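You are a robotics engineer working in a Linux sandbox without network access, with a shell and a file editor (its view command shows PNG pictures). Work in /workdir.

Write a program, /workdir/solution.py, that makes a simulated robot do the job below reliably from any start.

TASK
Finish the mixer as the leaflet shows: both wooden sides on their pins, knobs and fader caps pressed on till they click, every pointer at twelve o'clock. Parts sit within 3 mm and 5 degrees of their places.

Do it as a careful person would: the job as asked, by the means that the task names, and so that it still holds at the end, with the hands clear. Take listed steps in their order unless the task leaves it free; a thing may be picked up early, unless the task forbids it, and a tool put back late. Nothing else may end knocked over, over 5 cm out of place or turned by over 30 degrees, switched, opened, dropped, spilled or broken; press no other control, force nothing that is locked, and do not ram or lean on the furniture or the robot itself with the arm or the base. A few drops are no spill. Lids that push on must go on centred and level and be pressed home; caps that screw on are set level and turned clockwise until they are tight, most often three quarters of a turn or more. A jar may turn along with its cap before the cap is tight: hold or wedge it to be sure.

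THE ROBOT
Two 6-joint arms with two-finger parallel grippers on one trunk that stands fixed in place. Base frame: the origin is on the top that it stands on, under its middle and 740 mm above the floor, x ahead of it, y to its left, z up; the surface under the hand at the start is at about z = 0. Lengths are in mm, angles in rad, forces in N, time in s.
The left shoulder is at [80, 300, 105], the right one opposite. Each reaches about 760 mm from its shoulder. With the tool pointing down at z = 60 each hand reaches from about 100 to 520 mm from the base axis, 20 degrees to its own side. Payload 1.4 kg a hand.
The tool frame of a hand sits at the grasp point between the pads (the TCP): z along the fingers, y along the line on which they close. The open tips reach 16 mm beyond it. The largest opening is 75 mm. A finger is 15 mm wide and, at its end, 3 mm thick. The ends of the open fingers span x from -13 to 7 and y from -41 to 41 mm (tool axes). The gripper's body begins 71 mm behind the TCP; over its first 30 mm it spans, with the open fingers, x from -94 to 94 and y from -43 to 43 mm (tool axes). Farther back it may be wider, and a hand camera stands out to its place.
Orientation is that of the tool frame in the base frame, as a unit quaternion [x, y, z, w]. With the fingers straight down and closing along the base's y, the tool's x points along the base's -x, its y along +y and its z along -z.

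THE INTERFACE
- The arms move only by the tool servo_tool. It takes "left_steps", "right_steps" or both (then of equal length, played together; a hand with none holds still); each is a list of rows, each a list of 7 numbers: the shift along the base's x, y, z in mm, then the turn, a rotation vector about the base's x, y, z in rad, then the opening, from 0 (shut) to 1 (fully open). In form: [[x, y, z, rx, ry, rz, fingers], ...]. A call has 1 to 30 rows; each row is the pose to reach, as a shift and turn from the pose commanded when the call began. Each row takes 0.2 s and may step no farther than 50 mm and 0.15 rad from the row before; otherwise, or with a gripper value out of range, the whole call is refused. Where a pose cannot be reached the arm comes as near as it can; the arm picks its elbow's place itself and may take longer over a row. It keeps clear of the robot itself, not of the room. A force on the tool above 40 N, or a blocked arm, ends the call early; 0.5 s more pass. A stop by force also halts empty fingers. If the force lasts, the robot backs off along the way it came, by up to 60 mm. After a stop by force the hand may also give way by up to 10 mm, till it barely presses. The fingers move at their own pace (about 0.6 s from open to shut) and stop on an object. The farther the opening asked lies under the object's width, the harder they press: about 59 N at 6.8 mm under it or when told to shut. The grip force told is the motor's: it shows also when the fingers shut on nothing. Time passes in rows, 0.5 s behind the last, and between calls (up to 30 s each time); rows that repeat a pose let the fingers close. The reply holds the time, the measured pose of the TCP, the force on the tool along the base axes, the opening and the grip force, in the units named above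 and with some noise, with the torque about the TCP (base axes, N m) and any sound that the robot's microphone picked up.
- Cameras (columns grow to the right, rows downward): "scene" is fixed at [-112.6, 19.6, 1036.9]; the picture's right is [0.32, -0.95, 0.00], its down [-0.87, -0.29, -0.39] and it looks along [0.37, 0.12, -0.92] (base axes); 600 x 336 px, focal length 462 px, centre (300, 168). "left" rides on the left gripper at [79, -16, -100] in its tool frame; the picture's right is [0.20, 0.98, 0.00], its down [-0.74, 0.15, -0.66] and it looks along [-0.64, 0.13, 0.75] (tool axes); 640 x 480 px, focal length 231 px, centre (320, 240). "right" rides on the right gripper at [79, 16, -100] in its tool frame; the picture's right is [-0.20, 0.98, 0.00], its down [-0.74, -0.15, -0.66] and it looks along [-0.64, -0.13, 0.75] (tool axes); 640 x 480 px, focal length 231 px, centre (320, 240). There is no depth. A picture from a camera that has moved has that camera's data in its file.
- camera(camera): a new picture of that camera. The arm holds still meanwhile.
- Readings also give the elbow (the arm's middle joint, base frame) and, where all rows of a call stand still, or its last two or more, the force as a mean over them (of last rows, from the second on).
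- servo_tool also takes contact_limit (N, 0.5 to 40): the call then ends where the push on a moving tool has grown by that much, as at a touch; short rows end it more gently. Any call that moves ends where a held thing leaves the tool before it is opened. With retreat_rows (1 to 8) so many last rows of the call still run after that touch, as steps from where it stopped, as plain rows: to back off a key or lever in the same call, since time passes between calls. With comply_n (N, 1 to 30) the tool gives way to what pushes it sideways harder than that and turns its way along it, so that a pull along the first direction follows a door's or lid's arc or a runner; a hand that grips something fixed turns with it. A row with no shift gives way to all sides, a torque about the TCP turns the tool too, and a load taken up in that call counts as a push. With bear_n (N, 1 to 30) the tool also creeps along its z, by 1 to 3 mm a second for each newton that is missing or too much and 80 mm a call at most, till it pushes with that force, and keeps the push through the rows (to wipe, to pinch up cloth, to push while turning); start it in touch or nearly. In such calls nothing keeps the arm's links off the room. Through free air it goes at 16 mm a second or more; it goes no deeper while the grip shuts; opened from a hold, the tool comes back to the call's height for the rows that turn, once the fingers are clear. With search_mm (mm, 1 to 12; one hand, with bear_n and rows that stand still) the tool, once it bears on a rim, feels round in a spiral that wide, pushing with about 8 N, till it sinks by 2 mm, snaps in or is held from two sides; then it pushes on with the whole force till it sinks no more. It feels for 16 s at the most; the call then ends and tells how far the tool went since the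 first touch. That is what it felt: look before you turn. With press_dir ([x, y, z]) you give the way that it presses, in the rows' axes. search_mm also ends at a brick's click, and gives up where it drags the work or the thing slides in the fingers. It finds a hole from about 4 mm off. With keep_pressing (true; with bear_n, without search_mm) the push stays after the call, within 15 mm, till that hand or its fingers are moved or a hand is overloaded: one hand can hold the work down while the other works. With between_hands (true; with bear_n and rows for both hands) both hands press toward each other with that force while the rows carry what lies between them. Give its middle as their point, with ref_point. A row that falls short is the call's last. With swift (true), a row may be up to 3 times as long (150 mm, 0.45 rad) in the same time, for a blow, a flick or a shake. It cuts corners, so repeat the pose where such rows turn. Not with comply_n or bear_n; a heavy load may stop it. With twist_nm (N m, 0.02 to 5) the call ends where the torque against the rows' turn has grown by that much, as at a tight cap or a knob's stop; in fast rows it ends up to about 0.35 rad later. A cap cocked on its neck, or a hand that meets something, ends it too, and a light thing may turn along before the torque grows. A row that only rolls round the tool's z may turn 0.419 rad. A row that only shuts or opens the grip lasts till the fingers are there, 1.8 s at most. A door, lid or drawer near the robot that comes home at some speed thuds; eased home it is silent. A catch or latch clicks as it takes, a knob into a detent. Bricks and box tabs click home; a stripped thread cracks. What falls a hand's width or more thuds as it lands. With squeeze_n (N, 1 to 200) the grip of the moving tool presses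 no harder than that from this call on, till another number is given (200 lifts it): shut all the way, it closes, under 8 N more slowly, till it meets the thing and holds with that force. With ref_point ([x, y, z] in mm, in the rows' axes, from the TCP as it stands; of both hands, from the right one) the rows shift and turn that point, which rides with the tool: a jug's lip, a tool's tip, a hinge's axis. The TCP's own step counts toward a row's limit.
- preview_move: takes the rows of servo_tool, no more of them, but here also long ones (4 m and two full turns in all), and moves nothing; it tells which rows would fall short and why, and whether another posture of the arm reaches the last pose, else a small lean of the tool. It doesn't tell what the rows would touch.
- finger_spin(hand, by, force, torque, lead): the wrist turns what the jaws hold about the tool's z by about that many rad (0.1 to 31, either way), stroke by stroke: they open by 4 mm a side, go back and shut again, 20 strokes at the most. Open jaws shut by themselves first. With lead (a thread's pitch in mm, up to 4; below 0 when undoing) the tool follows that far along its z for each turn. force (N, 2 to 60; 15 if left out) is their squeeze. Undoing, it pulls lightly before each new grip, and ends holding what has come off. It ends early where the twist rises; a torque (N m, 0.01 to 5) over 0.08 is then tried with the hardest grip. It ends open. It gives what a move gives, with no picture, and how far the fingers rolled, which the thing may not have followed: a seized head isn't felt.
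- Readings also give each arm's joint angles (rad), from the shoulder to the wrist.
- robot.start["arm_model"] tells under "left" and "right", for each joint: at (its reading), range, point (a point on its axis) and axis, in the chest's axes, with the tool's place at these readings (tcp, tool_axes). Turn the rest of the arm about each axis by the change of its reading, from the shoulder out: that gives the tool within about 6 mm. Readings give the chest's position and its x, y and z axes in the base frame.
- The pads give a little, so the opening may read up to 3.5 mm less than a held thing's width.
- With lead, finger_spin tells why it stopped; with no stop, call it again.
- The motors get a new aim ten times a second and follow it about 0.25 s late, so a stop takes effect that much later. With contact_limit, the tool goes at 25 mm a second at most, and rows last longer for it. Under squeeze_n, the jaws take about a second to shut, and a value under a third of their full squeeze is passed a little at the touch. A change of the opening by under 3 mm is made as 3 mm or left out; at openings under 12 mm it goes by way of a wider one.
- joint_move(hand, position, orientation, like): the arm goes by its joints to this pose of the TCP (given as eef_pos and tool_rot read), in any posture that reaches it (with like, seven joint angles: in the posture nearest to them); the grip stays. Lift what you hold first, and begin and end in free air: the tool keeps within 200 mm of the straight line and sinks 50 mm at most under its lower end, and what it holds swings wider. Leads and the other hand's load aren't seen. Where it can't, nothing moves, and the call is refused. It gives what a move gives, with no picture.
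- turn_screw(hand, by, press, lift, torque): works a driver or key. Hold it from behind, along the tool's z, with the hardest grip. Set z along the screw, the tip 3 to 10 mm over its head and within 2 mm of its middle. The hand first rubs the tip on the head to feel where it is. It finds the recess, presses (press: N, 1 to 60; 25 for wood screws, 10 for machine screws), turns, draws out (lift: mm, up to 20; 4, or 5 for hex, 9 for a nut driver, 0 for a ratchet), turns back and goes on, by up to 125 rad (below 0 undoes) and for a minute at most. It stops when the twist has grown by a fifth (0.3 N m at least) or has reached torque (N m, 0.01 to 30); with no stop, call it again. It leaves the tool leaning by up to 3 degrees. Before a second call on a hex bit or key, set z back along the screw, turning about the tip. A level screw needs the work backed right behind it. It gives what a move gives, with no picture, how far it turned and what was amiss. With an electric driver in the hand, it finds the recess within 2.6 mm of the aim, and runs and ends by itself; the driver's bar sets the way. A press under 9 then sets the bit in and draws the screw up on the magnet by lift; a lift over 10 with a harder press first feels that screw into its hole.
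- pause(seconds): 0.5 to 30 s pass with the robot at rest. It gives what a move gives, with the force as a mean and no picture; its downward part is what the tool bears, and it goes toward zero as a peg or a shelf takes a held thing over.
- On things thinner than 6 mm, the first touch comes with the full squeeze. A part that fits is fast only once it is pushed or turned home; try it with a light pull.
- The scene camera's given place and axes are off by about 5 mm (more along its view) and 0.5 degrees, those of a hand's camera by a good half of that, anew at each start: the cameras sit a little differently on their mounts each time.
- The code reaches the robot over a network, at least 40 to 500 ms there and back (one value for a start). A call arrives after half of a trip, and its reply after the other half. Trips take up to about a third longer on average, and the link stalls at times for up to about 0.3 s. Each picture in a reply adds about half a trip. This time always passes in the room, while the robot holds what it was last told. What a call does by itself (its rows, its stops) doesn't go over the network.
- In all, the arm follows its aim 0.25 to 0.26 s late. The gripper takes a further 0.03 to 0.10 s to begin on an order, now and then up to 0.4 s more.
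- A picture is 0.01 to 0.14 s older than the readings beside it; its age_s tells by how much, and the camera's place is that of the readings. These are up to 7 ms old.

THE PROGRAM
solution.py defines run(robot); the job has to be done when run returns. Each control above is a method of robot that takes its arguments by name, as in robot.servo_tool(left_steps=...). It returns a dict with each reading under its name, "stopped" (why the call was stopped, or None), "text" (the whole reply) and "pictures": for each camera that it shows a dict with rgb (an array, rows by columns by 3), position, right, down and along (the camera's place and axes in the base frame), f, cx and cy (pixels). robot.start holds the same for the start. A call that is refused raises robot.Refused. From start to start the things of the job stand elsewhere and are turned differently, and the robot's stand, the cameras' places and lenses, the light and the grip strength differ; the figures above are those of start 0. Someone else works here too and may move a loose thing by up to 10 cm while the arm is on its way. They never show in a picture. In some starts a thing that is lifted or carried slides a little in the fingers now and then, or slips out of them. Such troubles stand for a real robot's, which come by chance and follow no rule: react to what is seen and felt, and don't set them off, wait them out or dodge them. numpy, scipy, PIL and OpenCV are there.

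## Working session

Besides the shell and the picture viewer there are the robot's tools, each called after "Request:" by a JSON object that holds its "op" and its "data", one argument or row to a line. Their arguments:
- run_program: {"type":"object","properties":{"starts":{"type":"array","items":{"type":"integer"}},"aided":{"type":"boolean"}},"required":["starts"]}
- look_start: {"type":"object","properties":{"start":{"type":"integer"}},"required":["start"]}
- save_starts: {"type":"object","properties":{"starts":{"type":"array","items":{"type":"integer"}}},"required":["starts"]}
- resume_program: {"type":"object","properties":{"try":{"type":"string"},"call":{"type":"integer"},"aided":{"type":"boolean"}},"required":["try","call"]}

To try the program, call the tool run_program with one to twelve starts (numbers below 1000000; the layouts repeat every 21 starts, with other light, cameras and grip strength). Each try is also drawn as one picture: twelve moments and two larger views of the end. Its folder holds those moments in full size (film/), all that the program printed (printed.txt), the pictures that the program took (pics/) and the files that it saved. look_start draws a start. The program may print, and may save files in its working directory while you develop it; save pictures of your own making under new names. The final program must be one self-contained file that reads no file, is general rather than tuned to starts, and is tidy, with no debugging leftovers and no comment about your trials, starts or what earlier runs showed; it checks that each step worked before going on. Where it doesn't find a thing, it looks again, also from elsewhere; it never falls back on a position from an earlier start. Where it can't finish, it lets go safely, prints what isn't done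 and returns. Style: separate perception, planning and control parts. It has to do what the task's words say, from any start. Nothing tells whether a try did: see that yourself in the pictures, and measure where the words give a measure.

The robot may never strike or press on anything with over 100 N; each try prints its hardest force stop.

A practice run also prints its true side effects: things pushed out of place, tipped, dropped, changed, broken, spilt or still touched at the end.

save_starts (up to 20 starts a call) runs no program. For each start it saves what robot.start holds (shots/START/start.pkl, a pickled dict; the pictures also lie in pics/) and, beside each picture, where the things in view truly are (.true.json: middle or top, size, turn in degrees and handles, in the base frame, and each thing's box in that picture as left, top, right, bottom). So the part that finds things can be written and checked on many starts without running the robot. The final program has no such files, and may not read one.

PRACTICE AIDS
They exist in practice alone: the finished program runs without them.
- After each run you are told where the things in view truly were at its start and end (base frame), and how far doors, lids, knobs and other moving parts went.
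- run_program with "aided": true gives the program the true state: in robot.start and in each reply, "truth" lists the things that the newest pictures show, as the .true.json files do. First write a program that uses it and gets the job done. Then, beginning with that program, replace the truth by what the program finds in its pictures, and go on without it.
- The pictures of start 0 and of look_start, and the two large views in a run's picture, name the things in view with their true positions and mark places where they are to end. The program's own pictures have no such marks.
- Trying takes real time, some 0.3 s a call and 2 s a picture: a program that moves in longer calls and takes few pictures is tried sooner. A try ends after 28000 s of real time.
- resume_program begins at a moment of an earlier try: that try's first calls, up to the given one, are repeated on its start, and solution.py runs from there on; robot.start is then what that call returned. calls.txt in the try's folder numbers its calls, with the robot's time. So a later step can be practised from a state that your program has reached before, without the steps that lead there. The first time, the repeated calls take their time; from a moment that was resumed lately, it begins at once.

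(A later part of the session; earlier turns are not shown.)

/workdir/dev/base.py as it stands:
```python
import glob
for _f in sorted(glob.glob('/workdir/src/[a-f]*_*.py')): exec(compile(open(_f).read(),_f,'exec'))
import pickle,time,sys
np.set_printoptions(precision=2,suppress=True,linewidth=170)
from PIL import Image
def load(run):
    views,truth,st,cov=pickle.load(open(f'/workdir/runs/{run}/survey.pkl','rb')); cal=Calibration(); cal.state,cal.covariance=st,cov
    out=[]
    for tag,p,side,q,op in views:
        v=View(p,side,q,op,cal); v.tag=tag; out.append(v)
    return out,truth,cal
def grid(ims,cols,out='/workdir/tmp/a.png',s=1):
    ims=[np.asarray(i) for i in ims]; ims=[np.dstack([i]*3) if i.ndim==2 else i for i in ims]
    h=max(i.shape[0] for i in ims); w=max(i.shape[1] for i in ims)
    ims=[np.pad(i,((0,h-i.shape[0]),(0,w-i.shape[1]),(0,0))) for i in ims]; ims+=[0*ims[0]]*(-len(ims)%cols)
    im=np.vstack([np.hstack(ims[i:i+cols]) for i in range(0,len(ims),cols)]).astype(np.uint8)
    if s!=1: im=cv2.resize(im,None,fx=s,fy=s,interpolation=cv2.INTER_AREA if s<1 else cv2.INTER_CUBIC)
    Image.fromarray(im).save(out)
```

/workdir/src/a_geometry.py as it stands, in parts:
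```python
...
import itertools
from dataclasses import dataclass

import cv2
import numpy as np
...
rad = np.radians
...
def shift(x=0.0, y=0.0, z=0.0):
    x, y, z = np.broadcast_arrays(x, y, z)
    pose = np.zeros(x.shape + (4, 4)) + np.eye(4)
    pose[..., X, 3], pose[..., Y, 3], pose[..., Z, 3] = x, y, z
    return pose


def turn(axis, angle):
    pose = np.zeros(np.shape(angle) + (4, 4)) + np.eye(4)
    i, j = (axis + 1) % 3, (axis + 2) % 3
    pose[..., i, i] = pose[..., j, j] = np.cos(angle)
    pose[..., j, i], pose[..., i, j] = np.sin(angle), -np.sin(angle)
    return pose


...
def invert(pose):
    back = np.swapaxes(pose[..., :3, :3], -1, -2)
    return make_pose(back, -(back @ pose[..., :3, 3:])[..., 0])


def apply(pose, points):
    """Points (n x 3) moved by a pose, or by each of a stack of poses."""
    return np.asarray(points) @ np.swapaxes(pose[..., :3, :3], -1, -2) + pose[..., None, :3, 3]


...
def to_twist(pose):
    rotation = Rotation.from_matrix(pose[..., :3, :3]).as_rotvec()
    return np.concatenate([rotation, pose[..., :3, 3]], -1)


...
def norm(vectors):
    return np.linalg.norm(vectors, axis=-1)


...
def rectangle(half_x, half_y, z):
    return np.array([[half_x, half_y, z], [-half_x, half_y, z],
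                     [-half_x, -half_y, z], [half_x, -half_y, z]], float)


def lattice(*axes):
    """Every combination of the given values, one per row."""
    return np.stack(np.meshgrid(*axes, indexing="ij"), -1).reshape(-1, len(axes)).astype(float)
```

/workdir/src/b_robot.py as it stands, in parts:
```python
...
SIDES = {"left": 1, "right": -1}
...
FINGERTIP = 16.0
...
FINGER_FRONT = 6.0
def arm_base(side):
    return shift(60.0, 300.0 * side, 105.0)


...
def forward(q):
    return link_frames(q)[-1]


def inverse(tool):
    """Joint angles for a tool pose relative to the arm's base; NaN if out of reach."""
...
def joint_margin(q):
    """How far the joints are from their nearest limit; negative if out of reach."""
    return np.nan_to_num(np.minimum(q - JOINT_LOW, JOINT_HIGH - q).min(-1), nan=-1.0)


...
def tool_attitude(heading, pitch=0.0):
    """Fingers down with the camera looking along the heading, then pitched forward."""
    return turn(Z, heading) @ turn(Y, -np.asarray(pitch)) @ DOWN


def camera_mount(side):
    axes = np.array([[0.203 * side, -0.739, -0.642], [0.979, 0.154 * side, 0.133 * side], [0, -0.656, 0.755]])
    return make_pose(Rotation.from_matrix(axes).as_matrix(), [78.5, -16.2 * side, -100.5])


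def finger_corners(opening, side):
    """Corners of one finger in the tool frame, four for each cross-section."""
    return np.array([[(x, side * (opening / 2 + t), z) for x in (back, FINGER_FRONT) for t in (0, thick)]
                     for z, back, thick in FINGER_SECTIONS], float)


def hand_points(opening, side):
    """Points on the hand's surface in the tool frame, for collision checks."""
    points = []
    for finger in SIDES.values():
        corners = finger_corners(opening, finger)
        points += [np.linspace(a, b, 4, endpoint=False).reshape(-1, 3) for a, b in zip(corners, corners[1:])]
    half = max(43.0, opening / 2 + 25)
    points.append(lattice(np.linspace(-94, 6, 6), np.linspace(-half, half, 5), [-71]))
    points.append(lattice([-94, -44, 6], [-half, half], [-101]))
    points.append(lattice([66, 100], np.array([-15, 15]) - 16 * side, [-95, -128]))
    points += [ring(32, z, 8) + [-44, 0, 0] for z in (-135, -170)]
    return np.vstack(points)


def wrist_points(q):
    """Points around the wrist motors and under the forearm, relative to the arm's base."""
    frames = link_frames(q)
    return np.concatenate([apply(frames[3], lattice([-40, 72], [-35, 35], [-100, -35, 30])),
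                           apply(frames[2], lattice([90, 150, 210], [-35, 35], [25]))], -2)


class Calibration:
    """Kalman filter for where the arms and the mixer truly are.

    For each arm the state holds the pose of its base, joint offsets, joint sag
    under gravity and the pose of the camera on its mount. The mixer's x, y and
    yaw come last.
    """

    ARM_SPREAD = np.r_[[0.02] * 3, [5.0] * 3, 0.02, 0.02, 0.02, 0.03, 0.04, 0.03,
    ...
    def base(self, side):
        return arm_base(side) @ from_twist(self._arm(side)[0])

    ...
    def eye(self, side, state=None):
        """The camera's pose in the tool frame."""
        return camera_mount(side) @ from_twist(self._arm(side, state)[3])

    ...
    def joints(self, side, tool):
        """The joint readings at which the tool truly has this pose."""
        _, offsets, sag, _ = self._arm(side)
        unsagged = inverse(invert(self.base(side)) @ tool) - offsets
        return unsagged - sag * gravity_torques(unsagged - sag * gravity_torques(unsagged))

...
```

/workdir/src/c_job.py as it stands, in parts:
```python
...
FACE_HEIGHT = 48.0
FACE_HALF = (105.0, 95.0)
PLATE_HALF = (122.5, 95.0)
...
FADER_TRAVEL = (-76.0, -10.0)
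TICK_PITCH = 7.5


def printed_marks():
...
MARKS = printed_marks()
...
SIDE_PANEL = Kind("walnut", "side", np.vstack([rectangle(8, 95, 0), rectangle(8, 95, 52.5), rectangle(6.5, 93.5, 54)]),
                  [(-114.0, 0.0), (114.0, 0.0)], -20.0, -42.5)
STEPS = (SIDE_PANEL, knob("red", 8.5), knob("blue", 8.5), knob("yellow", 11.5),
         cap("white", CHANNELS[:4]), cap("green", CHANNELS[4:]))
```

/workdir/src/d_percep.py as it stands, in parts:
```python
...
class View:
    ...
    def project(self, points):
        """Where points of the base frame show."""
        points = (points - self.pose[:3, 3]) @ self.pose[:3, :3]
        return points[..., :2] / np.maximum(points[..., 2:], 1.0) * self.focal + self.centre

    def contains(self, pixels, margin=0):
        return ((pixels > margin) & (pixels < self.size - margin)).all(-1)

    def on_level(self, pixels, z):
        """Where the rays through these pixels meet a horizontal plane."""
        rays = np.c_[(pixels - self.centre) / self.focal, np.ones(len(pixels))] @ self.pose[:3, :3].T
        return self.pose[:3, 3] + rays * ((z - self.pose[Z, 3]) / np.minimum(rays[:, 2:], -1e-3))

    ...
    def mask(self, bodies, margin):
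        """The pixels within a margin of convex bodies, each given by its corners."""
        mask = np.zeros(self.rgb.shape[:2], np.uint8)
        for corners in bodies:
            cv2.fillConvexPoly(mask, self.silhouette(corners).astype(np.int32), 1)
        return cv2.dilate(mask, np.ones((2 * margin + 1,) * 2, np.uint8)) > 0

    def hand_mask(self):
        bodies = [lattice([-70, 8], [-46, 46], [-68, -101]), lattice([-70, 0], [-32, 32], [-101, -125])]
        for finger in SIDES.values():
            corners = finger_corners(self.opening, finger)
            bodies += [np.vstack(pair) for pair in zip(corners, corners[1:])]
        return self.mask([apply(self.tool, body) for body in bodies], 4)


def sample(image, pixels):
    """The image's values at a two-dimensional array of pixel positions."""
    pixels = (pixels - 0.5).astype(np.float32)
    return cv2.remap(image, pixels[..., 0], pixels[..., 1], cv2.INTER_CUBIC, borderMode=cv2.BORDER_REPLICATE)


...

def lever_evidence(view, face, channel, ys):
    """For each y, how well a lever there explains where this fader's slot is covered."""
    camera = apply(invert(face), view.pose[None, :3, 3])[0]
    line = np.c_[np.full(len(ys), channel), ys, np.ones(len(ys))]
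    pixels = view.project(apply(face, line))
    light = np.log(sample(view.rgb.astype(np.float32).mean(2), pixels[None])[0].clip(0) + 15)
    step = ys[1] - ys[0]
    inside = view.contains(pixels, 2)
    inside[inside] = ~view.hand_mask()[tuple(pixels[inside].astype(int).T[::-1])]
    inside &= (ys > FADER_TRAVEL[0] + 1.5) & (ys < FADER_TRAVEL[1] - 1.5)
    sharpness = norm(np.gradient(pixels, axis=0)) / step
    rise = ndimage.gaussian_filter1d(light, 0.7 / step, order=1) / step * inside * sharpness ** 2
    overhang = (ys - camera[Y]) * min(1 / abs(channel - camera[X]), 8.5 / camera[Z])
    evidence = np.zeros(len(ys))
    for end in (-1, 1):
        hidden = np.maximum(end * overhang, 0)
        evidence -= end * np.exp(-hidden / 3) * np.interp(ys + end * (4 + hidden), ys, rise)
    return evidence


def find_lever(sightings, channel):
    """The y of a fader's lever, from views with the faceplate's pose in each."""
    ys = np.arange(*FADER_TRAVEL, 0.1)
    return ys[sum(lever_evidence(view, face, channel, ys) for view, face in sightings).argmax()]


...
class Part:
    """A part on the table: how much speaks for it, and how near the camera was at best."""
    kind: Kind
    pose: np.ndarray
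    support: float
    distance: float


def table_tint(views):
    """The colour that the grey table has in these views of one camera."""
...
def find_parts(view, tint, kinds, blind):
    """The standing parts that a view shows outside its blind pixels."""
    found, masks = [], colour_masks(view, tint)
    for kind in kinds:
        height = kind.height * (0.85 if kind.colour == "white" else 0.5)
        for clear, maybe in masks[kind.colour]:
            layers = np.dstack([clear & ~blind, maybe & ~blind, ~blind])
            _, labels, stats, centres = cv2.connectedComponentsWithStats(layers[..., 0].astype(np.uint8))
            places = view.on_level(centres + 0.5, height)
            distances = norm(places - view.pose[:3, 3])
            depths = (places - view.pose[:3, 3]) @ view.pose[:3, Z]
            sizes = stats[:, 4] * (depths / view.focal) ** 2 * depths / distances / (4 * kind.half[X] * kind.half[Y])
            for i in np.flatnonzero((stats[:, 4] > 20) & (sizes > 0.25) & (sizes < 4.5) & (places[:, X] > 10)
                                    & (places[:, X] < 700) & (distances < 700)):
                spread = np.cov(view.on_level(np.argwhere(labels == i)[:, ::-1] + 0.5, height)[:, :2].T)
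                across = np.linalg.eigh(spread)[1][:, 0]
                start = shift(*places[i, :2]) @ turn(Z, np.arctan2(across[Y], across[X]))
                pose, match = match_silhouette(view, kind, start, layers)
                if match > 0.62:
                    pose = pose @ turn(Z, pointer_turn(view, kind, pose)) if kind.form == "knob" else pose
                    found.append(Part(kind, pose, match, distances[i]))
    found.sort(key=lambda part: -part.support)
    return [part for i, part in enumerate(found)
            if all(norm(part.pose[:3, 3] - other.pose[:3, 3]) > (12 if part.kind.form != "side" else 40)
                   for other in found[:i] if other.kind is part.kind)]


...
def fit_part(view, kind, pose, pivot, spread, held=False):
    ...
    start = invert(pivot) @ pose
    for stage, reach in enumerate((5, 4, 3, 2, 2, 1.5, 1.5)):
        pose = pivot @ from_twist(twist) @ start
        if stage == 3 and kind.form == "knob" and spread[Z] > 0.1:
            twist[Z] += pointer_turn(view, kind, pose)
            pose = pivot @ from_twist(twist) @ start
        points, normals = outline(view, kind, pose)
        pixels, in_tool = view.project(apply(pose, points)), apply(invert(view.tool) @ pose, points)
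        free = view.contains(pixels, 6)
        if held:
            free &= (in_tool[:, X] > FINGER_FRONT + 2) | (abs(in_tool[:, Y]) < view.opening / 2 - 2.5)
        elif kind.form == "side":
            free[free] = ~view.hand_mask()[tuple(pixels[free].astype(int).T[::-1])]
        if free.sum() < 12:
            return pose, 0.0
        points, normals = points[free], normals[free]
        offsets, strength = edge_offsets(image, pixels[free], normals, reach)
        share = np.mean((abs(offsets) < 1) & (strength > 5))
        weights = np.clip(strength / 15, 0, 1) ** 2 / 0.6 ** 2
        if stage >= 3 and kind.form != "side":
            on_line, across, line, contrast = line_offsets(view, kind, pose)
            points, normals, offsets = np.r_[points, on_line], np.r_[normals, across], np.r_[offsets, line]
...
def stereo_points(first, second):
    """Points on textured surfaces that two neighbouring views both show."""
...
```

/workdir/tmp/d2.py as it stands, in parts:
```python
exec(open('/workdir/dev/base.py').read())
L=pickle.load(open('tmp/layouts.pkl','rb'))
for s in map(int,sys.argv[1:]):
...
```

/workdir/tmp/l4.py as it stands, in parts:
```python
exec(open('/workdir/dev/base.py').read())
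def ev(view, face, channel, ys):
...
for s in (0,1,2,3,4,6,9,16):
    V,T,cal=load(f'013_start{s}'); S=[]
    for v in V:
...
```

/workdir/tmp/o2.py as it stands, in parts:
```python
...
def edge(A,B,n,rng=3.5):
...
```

```bash
cd /workdir; python3 - <<'E'
p='src/d_percep.py'; s=open(p).read()
a=s.index('def lever_evidence'); b=s.index('def find_lever')
s=s[:a]+'''def lever_evidence(view, face, channel, ys):
    """For each y, how clearly both ends of a light blade show on this fader's dark slot."""
    camera, step = apply(invert(face), view.pose[None, :3, 3])[0], ys[1] - ys[0]
    pixels = view.project(apply(face, lattice([channel], ys, [1.0])))
    light = np.log(sample(view.rgb.astype(np.float32).mean(2), pixels[None])[0].clip(0) + 15)
    usable = view.shows(pixels) & (ys > ys[0] + 1.5) & (ys < ys[-1] - 1.5)
    rise = ndimage.gaussian_filter1d(light, 0.7 / step, order=1) / step * usable
    overhang = (ys - camera[Y]) * min(1 / abs(channel - camera[X]), 8.5 / camera[Z])
    ends = [-end * np.interp(ys + end * (BLADE_HALF + np.maximum(end * overhang, 0)), ys, rise) for end in (-1, 1)]
    return np.minimum(*ends).clip(0) * np.exp(-abs(overhang) / 3) * norm(np.gradient(pixels, axis=0))


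'''+s[b:]
s=s.replace('''    def on_level(self, pixels, z):''','''    def shows(self, pixels):
        """Which of these pixels lie in the picture and beside the hand."""
        shown = self.contains(pixels, 6)
        shown[shown] = ~self.hand_mask[tuple(pixels[shown].astype(int).T[::-1])]
        return shown

    def on_level(self, pixels, z):''')
s=s.replace('''    def hand_mask(self):''','''    @cached_property
    def hand_mask(self):''').replace('hand_mask()','hand_mask')
s=s.replace('''        free = view.contains(pixels, 6)
        if held:
            free &= (in_tool[:, X] > FINGER_FRONT + 2) | (abs(in_tool[:, Y]) < view.opening / 2 - 2.5)
        elif kind.form == "side":
            free[free] = ~view.hand_mask[tuple(pixels[free].astype(int).T[::-1])]
''','''        if held and kind.form != "side":
            free = (in_tool[:, X] > FINGER_FRONT + 2) | (abs(in_tool[:, Y]) < view.opening / 2 - 2.5)
        else:
            free = view.shows(pixels)
''')
s=s.replace('''    """A part on the table: how much speaks for it, and how near the camera was at best."""
    kind: Kind
    pose: np.ndarray
    support: float
    distance: float
''','''    """A part on the table. Support grows with each sighting; doubt is less for a near and full view."""
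    kind: Kind
    pose: np.ndarray
    support: float
    doubt: float

    def overlaps(self, other):
        offset = abs((invert(self.pose) @ other.pose)[:2, 3])
        return other.kind is self.kind and (offset < ((25, 130) if self.kind.form == "side" else 20)).all()
''')
s=s.replace('''                    found.append(Part(kind, pose, match, distances[i]))
    found.sort(key=lambda part: -part.support)
    return [part for i, part in enumerate(found)
            if all(norm(part.pose[:3, 3] - other.pose[:3, 3]) > (12 if part.kind.form != "side" else 40)
                   for other in found[:i] if other.kind is part.kind)]
''','''                    hidden = 1 - view.shows(view.project(apply(pose, kind.corners))).mean()
                    found.append(Part(kind, pose, match, distances[i] * (1 + hidden)))
    found.sort(key=lambda part: -part.support)
    return [part for i, part in enumerate(found) if not any(map(part.overlaps, found[:i]))]
''')
s+='''

# ---- All that is known of the table -----------------------------------------

@dataclass(eq=False)
class Slot:
    """A part's place on the faceplate."""
    kind: Kind
    x: float
    y: float
    filled: bool = False


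def solid_distance(points, pose, half, rounded=False):
    """Distance to a box or an upright cylinder that stands on the pose; negative inside."""
    local = abs((points - pose[:3, 3]) @ pose[:3, :3] - [0, 0, half[Z]])
    if rounded:
        local[..., X], local[..., Y] = np.hypot(local[..., X], local[..., Y]), 0
    beyond = local - half
    return norm(np.maximum(beyond, 0)) + np.minimum(beyond.max(-1), 0)


class Scene:
    """The loose parts, the mixer's slots, and a distance map of everything else on the table."""

    CELL, CORNER, CELLS = 8.0, np.array([-160.0, -960.0, 0.0]), (125, 240, 50)

    def __init__(self, calibration):
        self.calibration = calibration
        self.slots = [Slot(kind, *place) for kind in STEPS for place in kind.places]
        self.parts = []
        self.tints = {}
        self.clutter = np.full(self.CELLS, 500.0)

    def open_slots(self, kind):
        return [slot for slot in self.slots if slot.kind is kind and not slot.filled]

    def candidates(self, kind):
        """The best supported parts of a kind, one for each open slot."""
        parts = sorted((part for part in self.parts if part.kind is kind), key=lambda part: -part.support)
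        return parts[:len(self.open_slots(kind))]

    def loose(self):
        return [part for kind in STEPS for part in self.candidates(kind)]

    def fitted(self):
        face = self.calibration.face()
        return [(slot.kind, face @ shift(slot.x, slot.y, slot.kind.seat)) for slot in self.slots if slot.filled]

    def note_parts(self, view):
        """Update the loose parts from a view. Returns those that it shows."""
        mixer = [apply(self.calibration.face(), lattice([-1, 1], [-1, 1], [-3, 14]) * [*FACE_HALF, 1])]
        blind = view.hand_mask | view.mask(mixer + [apply(pose, kind.corners) for kind, pose in self.fitted()], 4)
        shown = []
        for sighting in find_parts(view, self.tints[view.side], filter(self.open_slots, STEPS), blind):
            known = next(filter(sighting.overlaps, self.parts), None)
            if known is None:
                self.parts.append(known := Part(sighting.kind, sighting.pose, 0.0, np.inf))
            if sighting.doubt < max(known.doubt, 260):
                known.pose, known.doubt = sighting.pose, sighting.doubt
            known.support = min(known.support + min(sighting.support * (300 / sighting.doubt) ** 2, 2), 4)
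            shown.append(known)
        blind |= view.mask([apply(part.pose, part.kind.corners) for part in shown if part.kind is SIDE_PANEL]
                           + [apply(self.calibration.face(), lattice([-1, 1], [-1, 1], [-48, 0]) * [*PLATE_HALF, 1])], 6)
        for part in [part for part in self.parts if part not in shown]:
            pixels = view.project(apply(part.pose, part.kind.corners))
            if norm(part.pose[:3, 3] - view.pose[:3, 3]) < 300 and view.contains(pixels, 15).all():
                part.support -= 2 * (not blind[tuple(pixels.astype(int).T[::-1])].any())
        self.parts = [part for part in self.parts if part.support > 0]
        return shown

    def map_clutter(self, points):
        """Build the distance map from surface points; all that lies under one counts as solid."""
        points = points[(points[:, Z] > 22) & (self._mixer_distance(points) > 25)]
        for part in self.loose():
            points = points[solid_distance(points, part.pose, part.kind.half) > 22]
        edges = [low + self.CELL * np.arange(count + 1) for low, count in zip(self.CORNER, self.CELLS)]
        counts = np.histogramdd(points, edges)[0]
        labels, count = ndimage.label(counts >= 2, np.ones((3, 3, 3)))
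        surface = (np.bincount(labels.ravel()) >= 30)[labels] & (labels > 0)
        solid = np.logical_or.accumulate(surface[..., ::-1], 2)[..., ::-1]
        if solid.any():
            self.clutter = ndimage.distance_transform_edt(~solid) * self.CELL

    def _mixer_distance(self, points):
        return solid_distance(points, self.calibration.face() @ shift(z=-FACE_HEIGHT), np.r_[PLATE_HALF, 31])

    def clearance(self, points, ignore=None, fitting=False):
        """For each set of points, the gap to the nearest thing. A hand that fits a part may be on the mixer."""
        cells = np.moveaxis((points - self.CORNER) / self.CELL - 0.5, -1, 0)
        gaps = ndimage.map_coordinates(self.clutter, cells, order=1, mode="nearest").min(-1) - 14
        if not fitting:
            gaps = np.minimum(gaps, self._mixer_distance(points).min(-1))
        low, high = points.min(-2), points.max(-2)
        for kind, pose in self.fitted() + [(part.kind, part.pose) for part in self.loose() if part is not ignore]:
            corners = apply(pose, kind.corners)
            near = (low < corners.max(0) + 30).all(-1) & (high > corners.min(0) - 30).all(-1)
            distances = solid_distance(points[near], pose, kind.half, kind.form == "knob")
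            gaps[near] = np.minimum(gaps[near], distances.min(-1))
        return gaps
'''
open(p,'w').write(s)
p='src/c_job.py'; s=open(p).read()
s=s.replace("TICK_PITCH = 7.5\n","TICK_PITCH = 7.5\nBLADE_HALF = 4.0\n"); open(p,'w').write(s)
p='src/a_geometry.py'; s=open(p).read()
s=s.replace("from dataclasses import dataclass\n","from dataclasses import dataclass\nfrom functools import cached_property\n"); open(p,'w').write(s)
p='src/b_robot.py'; s=open(p).read()
s=s.replace('''        points += [np.linspace(a, b, 4, endpoint=False).reshape(-1, 3) for a, b in zip(corners, corners[1:])]
''','''        corners = np.concatenate([corners, (corners[:, 1:2] + corners[:, 3:]) / 2], 1)
        points += [np.linspace(a, b, 4, endpoint=False).reshape(-1, 3) for a, b in zip(corners, corners[1:])]
''')
s=s.replace('''class Calibration:''','''def body_clearance(points):
    """For each set of points, the gap to the zones that the robot keeps free around its bases and its pole."""
    gaps = [norm(points[..., :2] - [-15, 0]) - 45]
    for side in SIDES.values():
        local = abs(points - arm_base(side)[:3, 3] * [1, 1, 0])
        gaps.append(norm(np.maximum(local - [36, 100, 25], 0)) - 22)
        gaps.append(np.hypot(np.maximum(norm(local[..., :2]) - 35, 0), np.maximum(local[..., Z] - 130, 0)) - 33)
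    return np.min(gaps, (0, -1))


class Calibration:''')
open(p,'w').write(s)
E
cat > src/e_plan.py <<'E'


# =============================================================================
# Planning
# =============================================================================

SPARE_TO_PICK, SPARE_TO_LET_GO = 18.0, 10.0     # opening beyond the part's width
LOOK_HEIGHT = 25.0                              # of the hand over its grasp, for the last look at a part
LINE_UP_HEIGHT = 23.0                           # of a held part over the faceplate, for the look that aims it
CARRY_HEIGHT = 105.0                            # of a carried part over the table
RELAY_COST = 10.0


def ring_posture(swing, radius, z, pitch):
    """Joint angles that put the hand straight out from its base."""
    return inverse(turn(Z, swing) @ shift(radius, 0, z - arm_base(1)[Z, 3]) @ tool_attitude(0, pitch))


def parked(side):
    return ring_posture(1.2 * side, 220, 230, rad(25))


def tucked(q):
    """The same swing and roll, with the hand drawn in and up."""
    return np.r_[ring_posture(q[0], 235, 190, rad(18))[:5], q[5]]


@dataclass
class Grasps:
    """The ways to hold a kind of part: tool poses in its frame, its width there, and what each costs."""
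    poses: np.ndarray
    widths: np.ndarray
    carry_costs: np.ndarray
    fit_costs: np.ndarray


def grasps_of(kind):
    """Knobs and caps are held with the fingertips level with their undersides, sides by their top edge."""
    pitches = rad([0, -12, 12, 24, 34])
    if kind is SIDE_PANEL:
        options, tips = lattice(rad([90, 270]), pitches, [-15, 15, -45, 45, -75, 75]), kind.height - 10
    else:
        options, tips = lattice(rad(np.arange(0, 360, 15 if kind.form == "knob" else 90)), pitches, [0]), 0
    heading, pitch, offset = options.T
    attitude = tool_attitude(0, pitch)
    lowest = apply(attitude, finger_corners(0, 1).reshape(-1, 3))[..., Z].min(-1)
    pads = apply(attitude, [[0, 0, 9]])[:, 0, X]
    widths = 2 * np.where(abs(np.sin(heading)) > 0.5, kind.half[X], kind.half[Y])
    carry_costs = (pitch / rad(24)) ** 2 + (offset / 50) ** 2 + (widths > 2 * kind.half[X])
    fit_costs = (np.maximum(pitch, 0) / rad(12)) ** 2 + np.where(abs(offset) > 20, np.inf, 3 * (offset > 0))
    return Grasps(turn(Z, heading) @ shift(offset - pads, 0, tips - lowest) @ attitude, widths, carry_costs, fit_costs)


GRASPS = {kind: grasps_of(kind) for kind in STEPS}


@dataclass
class Move:
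    """One arm takes a part by a grasp to a goal: a slot, or else a free place on the table."""
    side: int
    part: Part
    grasp: np.ndarray
    width: float
    cost: float
    slot: Slot
    flip: float = 0.0           # the part's turn on the slot; symmetric parts go on either way round
    place: np.ndarray = None


def marks_in_view(eye, tools):
    """How many of the faceplate's marks the camera sees past the fingers, at tool poses in its frame."""
    rays = apply(invert(tools), MARKS) - eye[:3, 3]
    directions = rays @ eye[:3, :3]
    framed = (abs(directions[..., :2]) < directions[..., 2:] * [1.3, 0.98]).all(-1)
    at_fingers = eye[:3, 3] + rays * (eye[X, 3] - FINGER_FRONT) / np.maximum(-rays[..., :1], 1e-3)
    hidden = (at_fingers[..., Z] < 30) & (abs(at_fingers[..., Y]) < 14 + 0.45 * abs(FINGERTIP - at_fingers[..., Z]))
    return (framed & ~hidden & (norm(rays) < 240)).sum(-1)


class Planner:
    """Chooses arms, grasps and paths. Costs grow as the hand nears a thing or a joint nears its limit."""

    def __init__(self, scene):
        self.scene, self.calibration = scene, scene.calibration
        self.sides = []
        self.setbacks = []      # (side, tool pose) where something went wrong

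    # ---- Single poses and paths ----

    def clearance(self, side, q, opening, load=np.zeros((0, 3)), **options):
        """For each posture, the arm's gap to the nearest thing. The load is given as points in the tool frame."""
        points = np.concatenate([apply(forward(q), np.vstack([hand_points(opening, side), load])), wrist_points(q)], -2)
        points = apply(arm_base(side), points)
        true_points = apply(self.calibration.tool(side, q) @ invert(arm_base(side) @ forward(q)), points)
        return np.minimum(self.scene.clearance(true_points, **options), body_clearance(points))

    def costs(self, side, tools, openings, lift, **options):
        """The cost of working at each tool pose and lifting straight up from it."""
        q = self.calibration.joints(side, tools)
        margins = np.minimum(joint_margin(q), joint_margin(self.calibration.joints(side, shift(z=lift) @ tools)))
        gaps = np.full(len(tools), -np.inf)
        for opening in np.unique(openings):
            chosen = (margins > 0.04) & (openings == opening)
            if chosen.any():
                gaps[chosen] = self.clearance(side, q[chosen], opening, **options)
        costs = (np.maximum(0.15 - margins, 0) / 0.06) ** 2 + (np.maximum(10 - gaps, 0) / 3) ** 2
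        for setback in (tool for arm, tool in self.setbacks if arm == side):
            difference = to_twist(invert(setback) @ tools)
            costs += 8 * ((norm(difference[:, :3]) < 0.35) & (norm(difference[:, 3:]) < 20))
        return np.where(gaps > 0, costs, np.inf)

    def above(self, side, tool, rise):
        """Joint angles that far over a tool pose, leaning and drawn in as little as the reach allows."""
        out = tool[:2, 3] - arm_base(side)[:2, 3]
        radial = turn(Z, np.arctan2(out[Y], out[X]))
        lean, inward = lattice(rad(np.arange(0, 41, 4)), [0, 15, 30, 50, 80, 120]).T
        moves = radial @ shift(-inward, 0, rise) @ turn(Y, -lean) @ invert(radial)
        q = self.calibration.joints(side, shift(*tool[:3, 3]) @ moves @ shift(*-tool[:3, 3]) @ tool)
        return q[np.argmax(1e3 * np.minimum(joint_margin(q), 0.05) - 10 * lean - inward / 10)]

    def route(self, side, start, goal, opening, load=np.zeros((0, 3))):
        """Joint waypoints to the goal: straight if that is clear, else by way of tucked postures."""
        routes = []
        for vias in ([], [tucked(goal)], [tucked(start)], [tucked(start), tucked(goal)]):
            stops = [start, *vias, goal]
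            q = np.vstack([np.linspace(a, b, 16) for a, b in zip(stops, stops[1:])])
            lowest = apply(self.calibration.tool(side, q), np.vstack([hand_points(opening, side), load]))[..., Z].min(-1)
            gaps = np.minimum(self.clearance(side, q, opening, load), lowest - 20)
            routes.append((min(gaps.min(), 22, gaps[0] - 3, gaps[-1] - 3) - len(vias), stops[1:]))
        return max(routes, key=lambda route: route[0])[1]

    def calibration_postures(self, side, count=7):
        """Postures that differ as much as possible and show the faceplate from near by."""
        middle = self.calibration.face()[:3, 3]
        out = middle - arm_base(side)[:3, 3]
        options = lattice(rad([-80, -40, 0, 40, 80]), rad([0, 15, 30, 50]), [180, 230], [-50, 0, 50], [-50, 0, 50])
        tools = tool_attitude(np.arctan2(out[Y], out[X]) + options[:, 0], options[:, 1])
        cameras = tools @ camera_mount(side)
        sight = cameras[:, :3, :3] @ [0, -0.485, 0.875]
        tools[:, :3, 3] = middle + options[:, [3, 4, 2]] * [1, 1, 0] - options[:, 2:3] * sight - cameras[:, :3, 3]
        q = self.calibration.joints(side, tools)
        hands = apply(tools, hand_points(0, side))
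        usable = (joint_margin(q) > 0.1) & (hands[..., X].max(-1) < middle[X] + 100) & (hands[..., Z].min(-1) > 100)
        usable[usable] = self.clearance(side, q[usable], 0) > 15 if usable.any() else False
        options, q = options[usable], q[usable]
        if len(q) < count:
            return []
        chosen = [np.argmin(abs(options) @ [100, 100, 1, 0.7, 0.7])]
        while len(chosen) < count:
            chosen.append(np.argmax(norm((q[:, None] - q[chosen]) * [2, 1, 1, 1, 1, 0.5]).min(1)))
        return [q[chosen[0]], *sorted(q[chosen[1:]], key=lambda posture: posture[5])]

    # ---- Whole moves ----

    def pick_costs(self, side, part, poses=None, chosen=slice(None)):
        """The cost of each grasp on a part where it stands, or at each of other poses."""
        grasps = GRASPS[part.kind]
        tools = (part.pose if poses is None else poses[:, None]) @ grasps.poses[chosen]
        openings = np.broadcast_to(grasps.widths[chosen] + SPARE_TO_PICK, tools.shape[:-2])
        costs = self.costs(side, tools.reshape(-1, 4, 4), openings.ravel(), LOOK_HEIGHT, ignore=part)
        return costs.reshape(openings.shape) + grasps.carry_costs[chosen]

    def fit_costs(self, side, slot):
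        """The cost of fitting a part with each grasp, and the flip that goes with it."""
        kind, grasps = slot.kind, GRASPS[slot.kind]
        flips, costs = np.arange(0, 6, kind.period), []
        for flip in flips:
            tools = shift(slot.x, slot.y, kind.seat) @ turn(Z, flip) @ grasps.poses
            lift = LINE_UP_HEIGHT - kind.seat
            marks = marks_in_view(self.calibration.eye(side), shift(z=lift) @ tools)
            costs.append(self.costs(side, self.calibration.face() @ tools, grasps.widths + SPARE_TO_LET_GO, lift, fitting=True)
                         + grasps.fit_costs + (np.maximum(70 - marks, 0) / 20) ** 2)
        return np.min(costs, 0), flips[np.argmin(costs, 0)]

    def free_place(self, part, putting, taking=None):
        """A clear place near the mixer to stand a part on, with its cost.

        Putting and taking each give a side and a cost for each grasp; the grasp to put it with is returned too.
        """
        kind, face = part.kind, self.calibration.face()
        spots = lattice(np.arange(100, 460, 20), np.arange(-700, 700, 20), [0])
        spots = spots[self.scene.clearance(spots[:, None], ignore=part) > 38]
        for side, _ in filter(None, (putting, taking)):
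            spots = spots[norm(spots - arm_base(side)[:3, 3]) < 490]
        spots = spots[np.argsort(norm(spots - face[:3, 3]))[:75:3]]
        poses = (shift(*spots.T)[:, None] @ turn(Z, rad(np.arange(0, 360, 30)))).reshape(-1, 4, 4)
        body = lattice([-1, 1], np.linspace(-1, 1, 11), [0.3, 2]) * kind.half
        poses = poses[self.scene.clearance(apply(poses, body), ignore=part) > 22]
        if not len(poses):
            return np.inf, None, None
        total, grasps = norm(poses[:, :3, 3] - face[:3, 3]) / 100, []
        for side, costs in filter(None, (putting, taking)):
            chosen = np.argsort(costs)[:3]
            table = self.pick_costs(side, part, poses, chosen) + costs[chosen]
            total = total + table.min(1)
            grasps.append(chosen[table.argmin(1)])
        return total.min(), poses[total.argmin()], grasps[0][total.argmin()]

    def next_move(self, parts, slots, busy_side):
        """The move to make first, in the cheapest way of bringing these parts to these slots; or None."""
        grasps = GRASPS[slots[0].kind]
        picks = np.array([[self.pick_costs(side, part) for side in self.sides] for part in parts])
        fits, flips = np.moveaxis([[self.fit_costs(side, slot) for side in self.sides] for slot in slots], 2, 0)
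        picks += 0.5 * (np.array(self.sides) != busy_side)[:, None]
        direct = picks[:, None] + fits
        relayed = picks.min((1, 2))[:, None] + fits.min((1, 2)) + RELAY_COST
        best = np.minimum(direct.min((2, 3)), relayed)
        for i, j in sorted(zip(*linear_sum_assignment(np.minimum(best, 1e3))), key=lambda pair: best[pair]):
            moves = []
            arm, grasp = np.unravel_index(direct[i, j].argmin(), picks[i].shape)
            moves.append(Move(self.sides[arm], parts[i], grasps.poses[grasp], grasps.widths[grasp],
                              direct[i, j, arm, grasp], slots[j], flips[j, arm, grasp]))
            if relayed[i, j] < moves[0].cost:
                giver, taker = picks[i].min(1).argmin(), fits[j].min(1).argmin()
                cost, place, grasp = self.free_place(parts[i], (self.sides[giver], picks[i, giver]),
                                                     (self.sides[taker], fits[j, taker]))
                if place is not None:
                    moves.append(Move(self.sides[giver], parts[i], grasps.poses[grasp], grasps.widths[grasp],
                                      cost + RELAY_COST, slots[j], place=place))
            move = min(moves, key=lambda move: move.cost)
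            if move.cost < np.inf:
                return move
        return None
E
cat > tmp/p1.py <<'E'
exec(open('/workdir/dev/base.py').read())
L=pickle.load(open('tmp/layouts.pkl','rb')); tops=[]; out={}
for s in (0,1,2,9,3,4,6,16):
    V,T,cal=load(f'013_start{s}'); sc=Scene(cal); t0=time.time()
    sides=[sd for sd in (1,-1) if sum(v.side==sd and v.tag=='cal' for v in V)>3]; V=[v for v in V if v.side in sides]
    for sd in sides: sc.tints[sd]=table_tint([v for v in V if v.side==sd and v.tag=='low'])
    for v in V: sc.note_parts(v)
    t1=time.time(); C=[]
    for sd in sides:
        for tag,top in (('high',400),('low',140)):
            W=[v for v in V if v.side==sd and v.tag==tag]
            P=np.vstack([stereo_points(a,b) for a,b in zip(W,W[1:])]); C.append(P[(P[:,2]<top)&(norm(P[:,:2]-arm_base(sd)[:2,3])<640)])
    sc.map_clutter(np.vstack(C)); print(s,sides,round(t1-t0,1),round(time.time()-t1,1))
    lo=sc.loose(); print('   ',[(p.kind.colour[:2],round(p.support,1)) for p in lo],'EXTRA',[(p.kind.colour[:2],round(p.support,1),p.pose[:2,3].round().tolist()) for p in sc.parts if p not in lo])
    h=(sc.clutter==0).sum(2)*8; im=cv2.applyColorMap(np.clip(h*255/280,0,255).astype(np.uint8).T[::-1],cv2.COLORMAP_TURBO)[...,::-1]; im=cv2.resize(im,None,fx=3,fy=3,interpolation=cv2.INTER_NEAREST)
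    px=lambda p:(((np.array(p)[...,:2]-sc.CORNER[:2])/8*3)*[1,-1]+[0,720]).astype(np.int32)
    cv2.polylines(im,[px(apply(cal.face(),rectangle(*PLATE_HALF,0)))],True,(255,255,255))
    for p in lo: cv2.polylines(im,[px(apply(p.pose,rectangle(*p.kind.half[:2],0)))],True,(255,255,0))
    for t in L[s]: cv2.circle(im,tuple(map(int,px(t['centre']))),1,(255,255,255),-1)
    tops.append(im); out[s]=(sc.clutter.astype(np.float32),[(STEPS.index(p.kind),p.pose) for p in lo],cal.state,sides)
grid(tops,4); pickle.dump(out,open('tmp/scenes.pkl','wb'))
E
python3 tmp/p1.py
```

```text
0 [1, -1] 9.5 0.9
    [('wa', 4), ('wa', 4), ('re', 4), ('re', np.float64(3.7)), ('re', np.float64(3.3)), ('re', np.float64(1.3)), ('bl', 4), ('bl', np.float64(3.8)), ('bl', np.float64(3.7)), ('bl', np.float64(2.8)), ('ye', 4), ('wh', 4), ('wh', 4), ('wh', np.float64(3.1)), ('wh', np.float64(2.7)), ('gr', 4)] EXTRA [('wh', np.float64(0.5), [383.0, 568.0]), ('wh', np.float64(0.2), [353.0, 627.0]), ('wh', np.float64(0.3), [381.0, 590.0]), ('wa', np.float64(0.1), [467.0, -547.0]), ('wh', np.float64(0.2), [427.0, 634.0]), ('wh', np.float64(0.3), [383.0, 660.0]), ('gr', np.float64(0.2), [456.0, 614.0]), ('wh', np.float64(0.3), [355.0, 687.0]), ('wh', np.float64(0.3), [420.0, 607.0]), ('wh', np.float64(0.4), [428.0, 586.0]), ('wh', np.float64(0.3), [549.0, -36.0]), ('gr', np.float64(0.4), [417.0, -339.0]), ('wh', np.float64(0.2), [518.0, -922.0]), ('wh', np.float64(0.2), [521.0, -794.0]), ('wh', np.float64(0.3), [476.0, -762.0]), ('wh', np.float64(0.2), [476.0, -966.0]), ('wh', np.float64(0.2), [473.0, -923.0]), ('wh', np.float64(0.3), [472.0, -596.0]), ('wh', np.float64(0.2), [518.0, -625.0]), ('wa', np.float64(0.1), [612.0, -570.0]), ('wh', np.float64(0.1), [692.0, -159.0]), ('wh', np.float64(0.4), [446.0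, -623.0]), ('wh', np.float64(0.2), [448.0, -784.0]), ('wh', np.float64(0.2), [527.0, -735.0]), ('wa', np.float64(0.8), [491.0, -489.0]), ('wh', np.float64(0.1), [447.0, -947.0]), ('wh', np.float64(0.2), [441.0, -656.0]), ('wh', np.float64(0.2), [520.0, -704.0]), ('wh', np.float64(0.2), [531.0, -662.0]), ('wh', np.float64(0.1), [580.0, -841.0]), ('wh', np.float64(0.3), [340.0, 397.0])]
1 [1, -1] 8.9 0.8
    [('wa', 4), ('wa', np.float64(2.5)), ('re', 4), ('re', 4), ('re', 4), ('re', np.float64(3.4)), ('bl', 4), ('bl', 4), ('bl', np.float64(3.7)), ('bl', np.float64(2.9)), ('ye', 4), ('wh', 4), ('wh', 4), ('wh', 4), ('wh', np.float64(3.1)), ('gr', 4)] EXTRA [('wh', np.float64(0.4), [391.0, 492.0]), ('wh', np.float64(0.4), [389.0, 512.0]), ('wh', np.float64(0.2), [362.0, 553.0]), ('wh', np.float64(0.1), [351.0, 146.0]), ('wh', np.float64(0.7), [412.0, 545.0]), ('wh', np.float64(0.3), [425.0, 523.0]), ('wh', np.float64(0.4), [438.0, 500.0]), ('wh', np.float64(0.4), [383.0, 571.0]), ('gr', np.float64(0.4), [372.0, -396.0]), ('wa', np.float64(0.6), [431.0, -283.0]), ('re', np.float64(0.4), [370.0, -482.0]), ('wh', np.float64(0.4), [432.0, -853.0]), ('wh', np.float64(0.3), [439.0, -685.0]), ('wh', np.float64(0.1), [547.0, -798.0]), ('wh', np.float64(0.1), [490.0, -725.0]), ('wh', np.float64(0.1), [484.0, -901.0]), ('wh', np.float64(0.3), [402.0, -691.0]), ('wh', np.float64(0.2), [395.0, -856.0]), ('wh', np.float64(0.2), [490.0, -809.0]), ('wa', np.float64(0.6), [432.0, -585.0]), ('wh', np.float64(0.2), [441.0, -741.0]), ('wh', np.float64(0.3), [380.0, -715.0]), ('wa', np.float64(0.3), [409.0, -615.0]), ('wh', np.float64(0.2), [432.0, -798.0]), ('wh', np.float64(0.1), [493.0, -766.0]), ('wh', np.float64(0.2), [259.0, 354.0]), ('wa', np.float64(0.5), [191.0, 214.0]), ('wa', np.float64(0.2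), [180.0, 172.0])]
2 [1, -1] 8.5 0.8
    [('wa', 4), ('wa', 4), ('re', 4), ('re', 4), ('re', np.float64(3.4)), ('re', np.float64(3.3)), ('bl', 4), ('bl', 4), ('bl', np.float64(3.9)), ('bl', np.float64(3.8)), ('ye', np.float64(2.8)), ('wh', 4), ('wh', 4), ('wh', 4), ('wh', 4), ('gr', 4)] EXTRA [('wh', np.float64(0.2), [370.0, 342.0]), ('wh', np.float64(0.4), [343.0, 396.0]), ('gr', np.float64(0.4), [400.0, -539.0]), ('re', np.float64(0.3), [400.0, -621.0]), ('gr', np.float64(0.3), [664.0, -162.0]), ('wh', np.float64(0.3), [518.0, -103.0]), ('wh', np.float64(0.1), [567.0, -193.0]), ('wa', np.float64(0.4), [317.0, -319.0]), ('wh', np.float64(0.2), [489.0, -870.0]), ('wa', np.float64(0.2), [471.0, -727.0]), ('wh', np.float64(0.2), [456.0, -882.0]), ('wa', np.float64(0.4), [497.0, -728.0]), ('wh', np.float64(0.1), [499.0, -953.0]), ('wa', np.float64(0.9), [310.0, 86.0]), ('wh', np.float64(0.1), [309.0, 203.0]), ('wh', np.float64(1.0), [491.0, -258.0]), ('wh', np.float64(0.3), [341.0, 181.0])]
9 [1, -1] 8.8 0.8
    [('wa', 4), ('wa', 4), ('re', 4), ('re', 4), ('re', np.float64(2.0)), ('re', np.float64(1.3)), ('bl', 4), ('bl', np.float64(2.8)), ('bl', np.float64(2.5)), ('bl', np.float64(2.2)), ('ye', np.float64(2.7)), ('wh', 4), ('wh', 4), ('wh', np.float64(2.5)), ('wh', np.float64(2.5)), ('gr', 4)] EXTRA [('wa', np.float64(0.1), [344.0, -321.0]), ('wh', np.float64(0.2), [196.0, -549.0]), ('wh', np.float64(0.6), [380.0, 72.0]), ('wh', np.float64(0.7), [341.0, 128.0]), ('wh', np.float64(0.2), [412.0, 59.0]), ('wh', np.float64(0.2), [454.0, 100.0]), ('wh', np.float64(0.3), [413.0, 107.0]), ('wh', np.float64(0.3), [356.0, -287.0]), ('gr', np.float64(0.5), [359.0, -853.0]), ('re', np.float64(0.3), [344.0, -914.0]), ('wa', np.float64(1.0), [237.0, -645.0]), ('wh', np.float64(0.2),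 [409.0, -774.0]), ('gr', np.float64(0.2), [369.0, -881.0]), ('re', np.float64(0.1), [361.0, -965.0]), ('wh', np.float64(0.5), [402.0, -278.0])]Traceback (most recent call last):
  File "/workdir/tmp/p1.py", line 13, in <module>
    sc.map_clutter(np.vstack(C)); print(s,sides,round(t1-t0,1),round(time.time()-t1,1))
                   ~~~~~~~~~^^^
    return _nx.concatenate(arrs, 0, dtype=dtype, casting=casting)
           ~~~~~~~~~~~~~~~^^^^^^^^^^^^^^^^^^^^^^^^^^^^^^^^^^^^^^^
ValueError: need at least one array to concatenate
```

View /workdir/tmp/a.png

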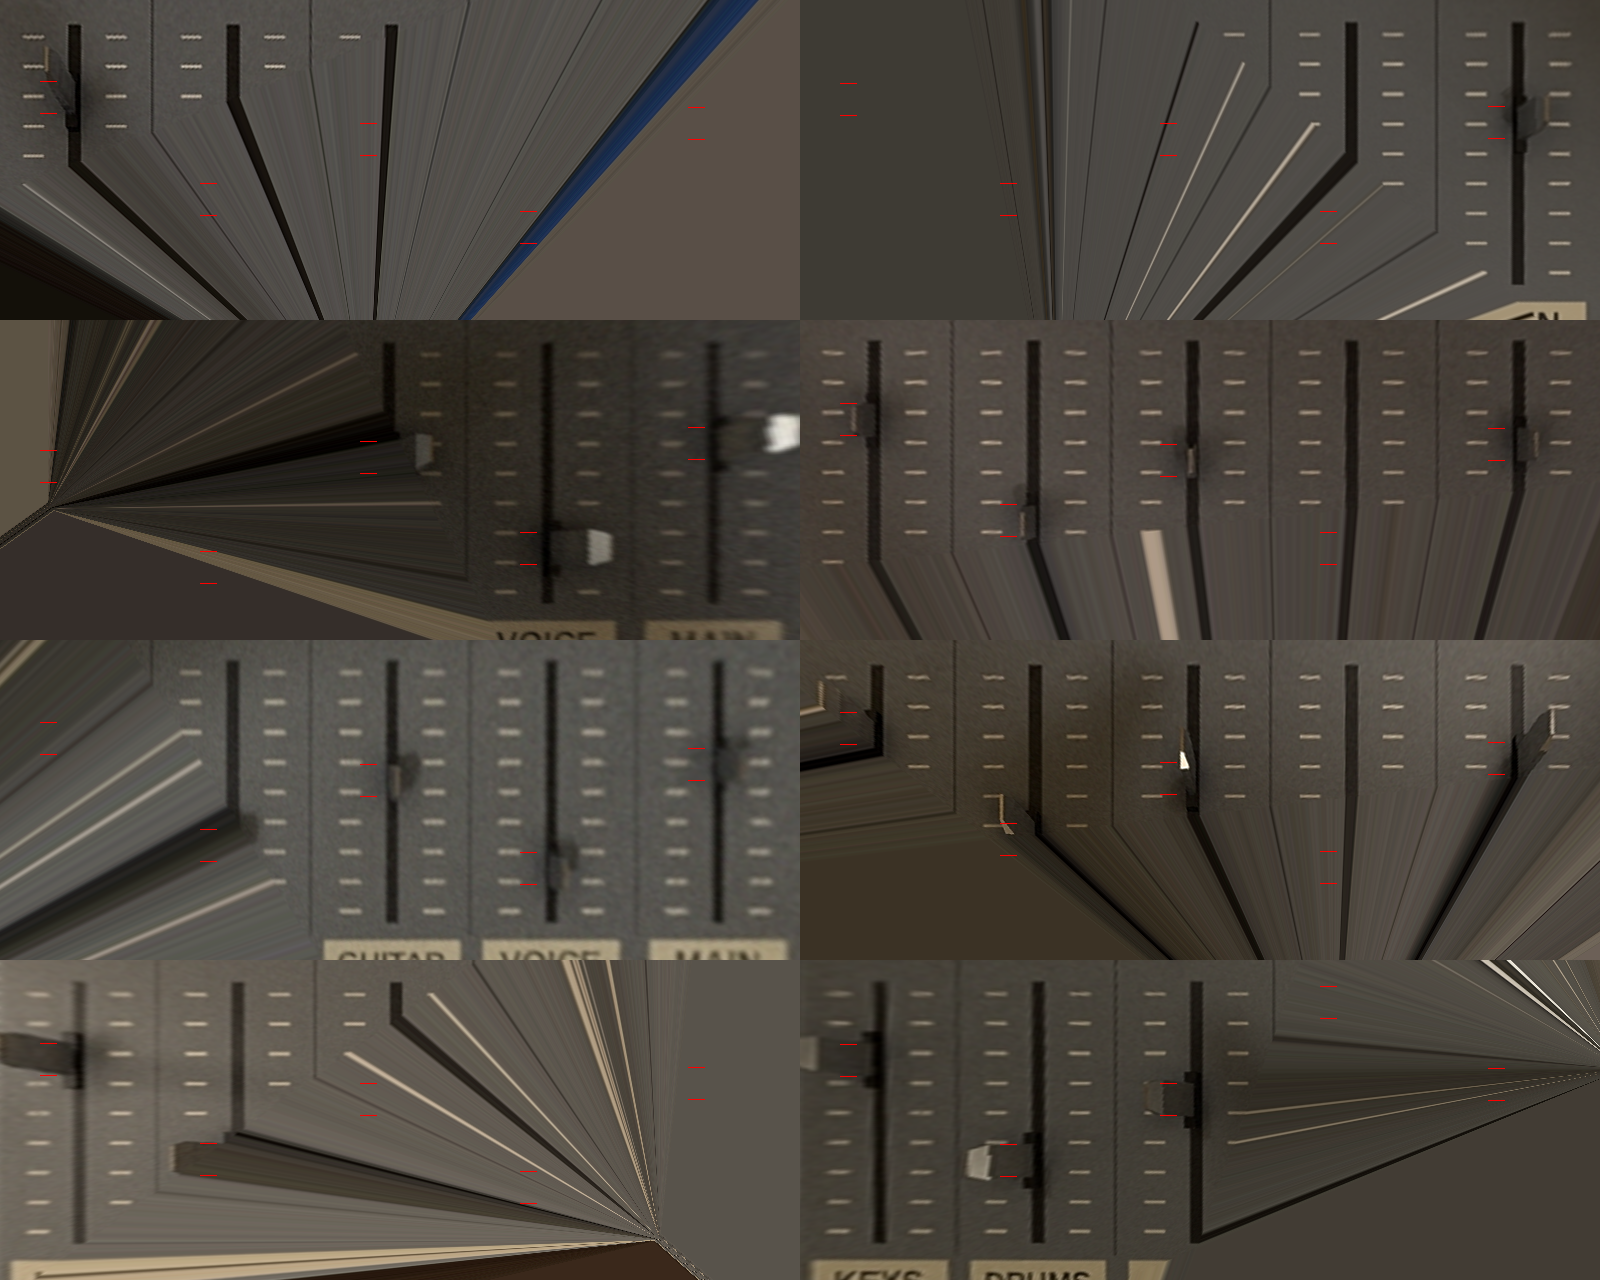

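```bash
cd /workdir; sed -i 's/for v in V)>3\]/for v in V)>2]/; s/^    lo=sc.loose(); print.*/    lo=sc.loose(); print("   least",min(round(float(p.support),1) for p in lo),len(lo),"best extra",max((round(float(p.support),1),p.kind.colour) for p in sc.parts if p not in lo))/' tmp/p1.py; python3 tmp/p1.py
```

```text
0 [1, -1] 9.8 0.9
   least 1.3 16 best extra (0.8, 'walnut')
1 [1, -1] 8.9 0.9
   least 2.5 16 best extra (0.7, 'white')
2 [1, -1] 8.6 0.9
   least 2.8 16 best extra (1.0, 'white')
9 [1, -1] 8.7 0.8
   least 1.3 16 best extra (1.0, 'walnut')
3 [1] 4.0 0.5
   least 0.2 16 best extra (0.8, 'walnut')
4 [1] 3.6 0.5
   least 1.1 16 best extra (0.3, 'white')
6 [1] 3.0 0.5
   least 0.2 14 best extra (0.7, 'green')
16 [1] 3.8 0.5
   least 0.2 16 best extra (0.6, 'white')
```

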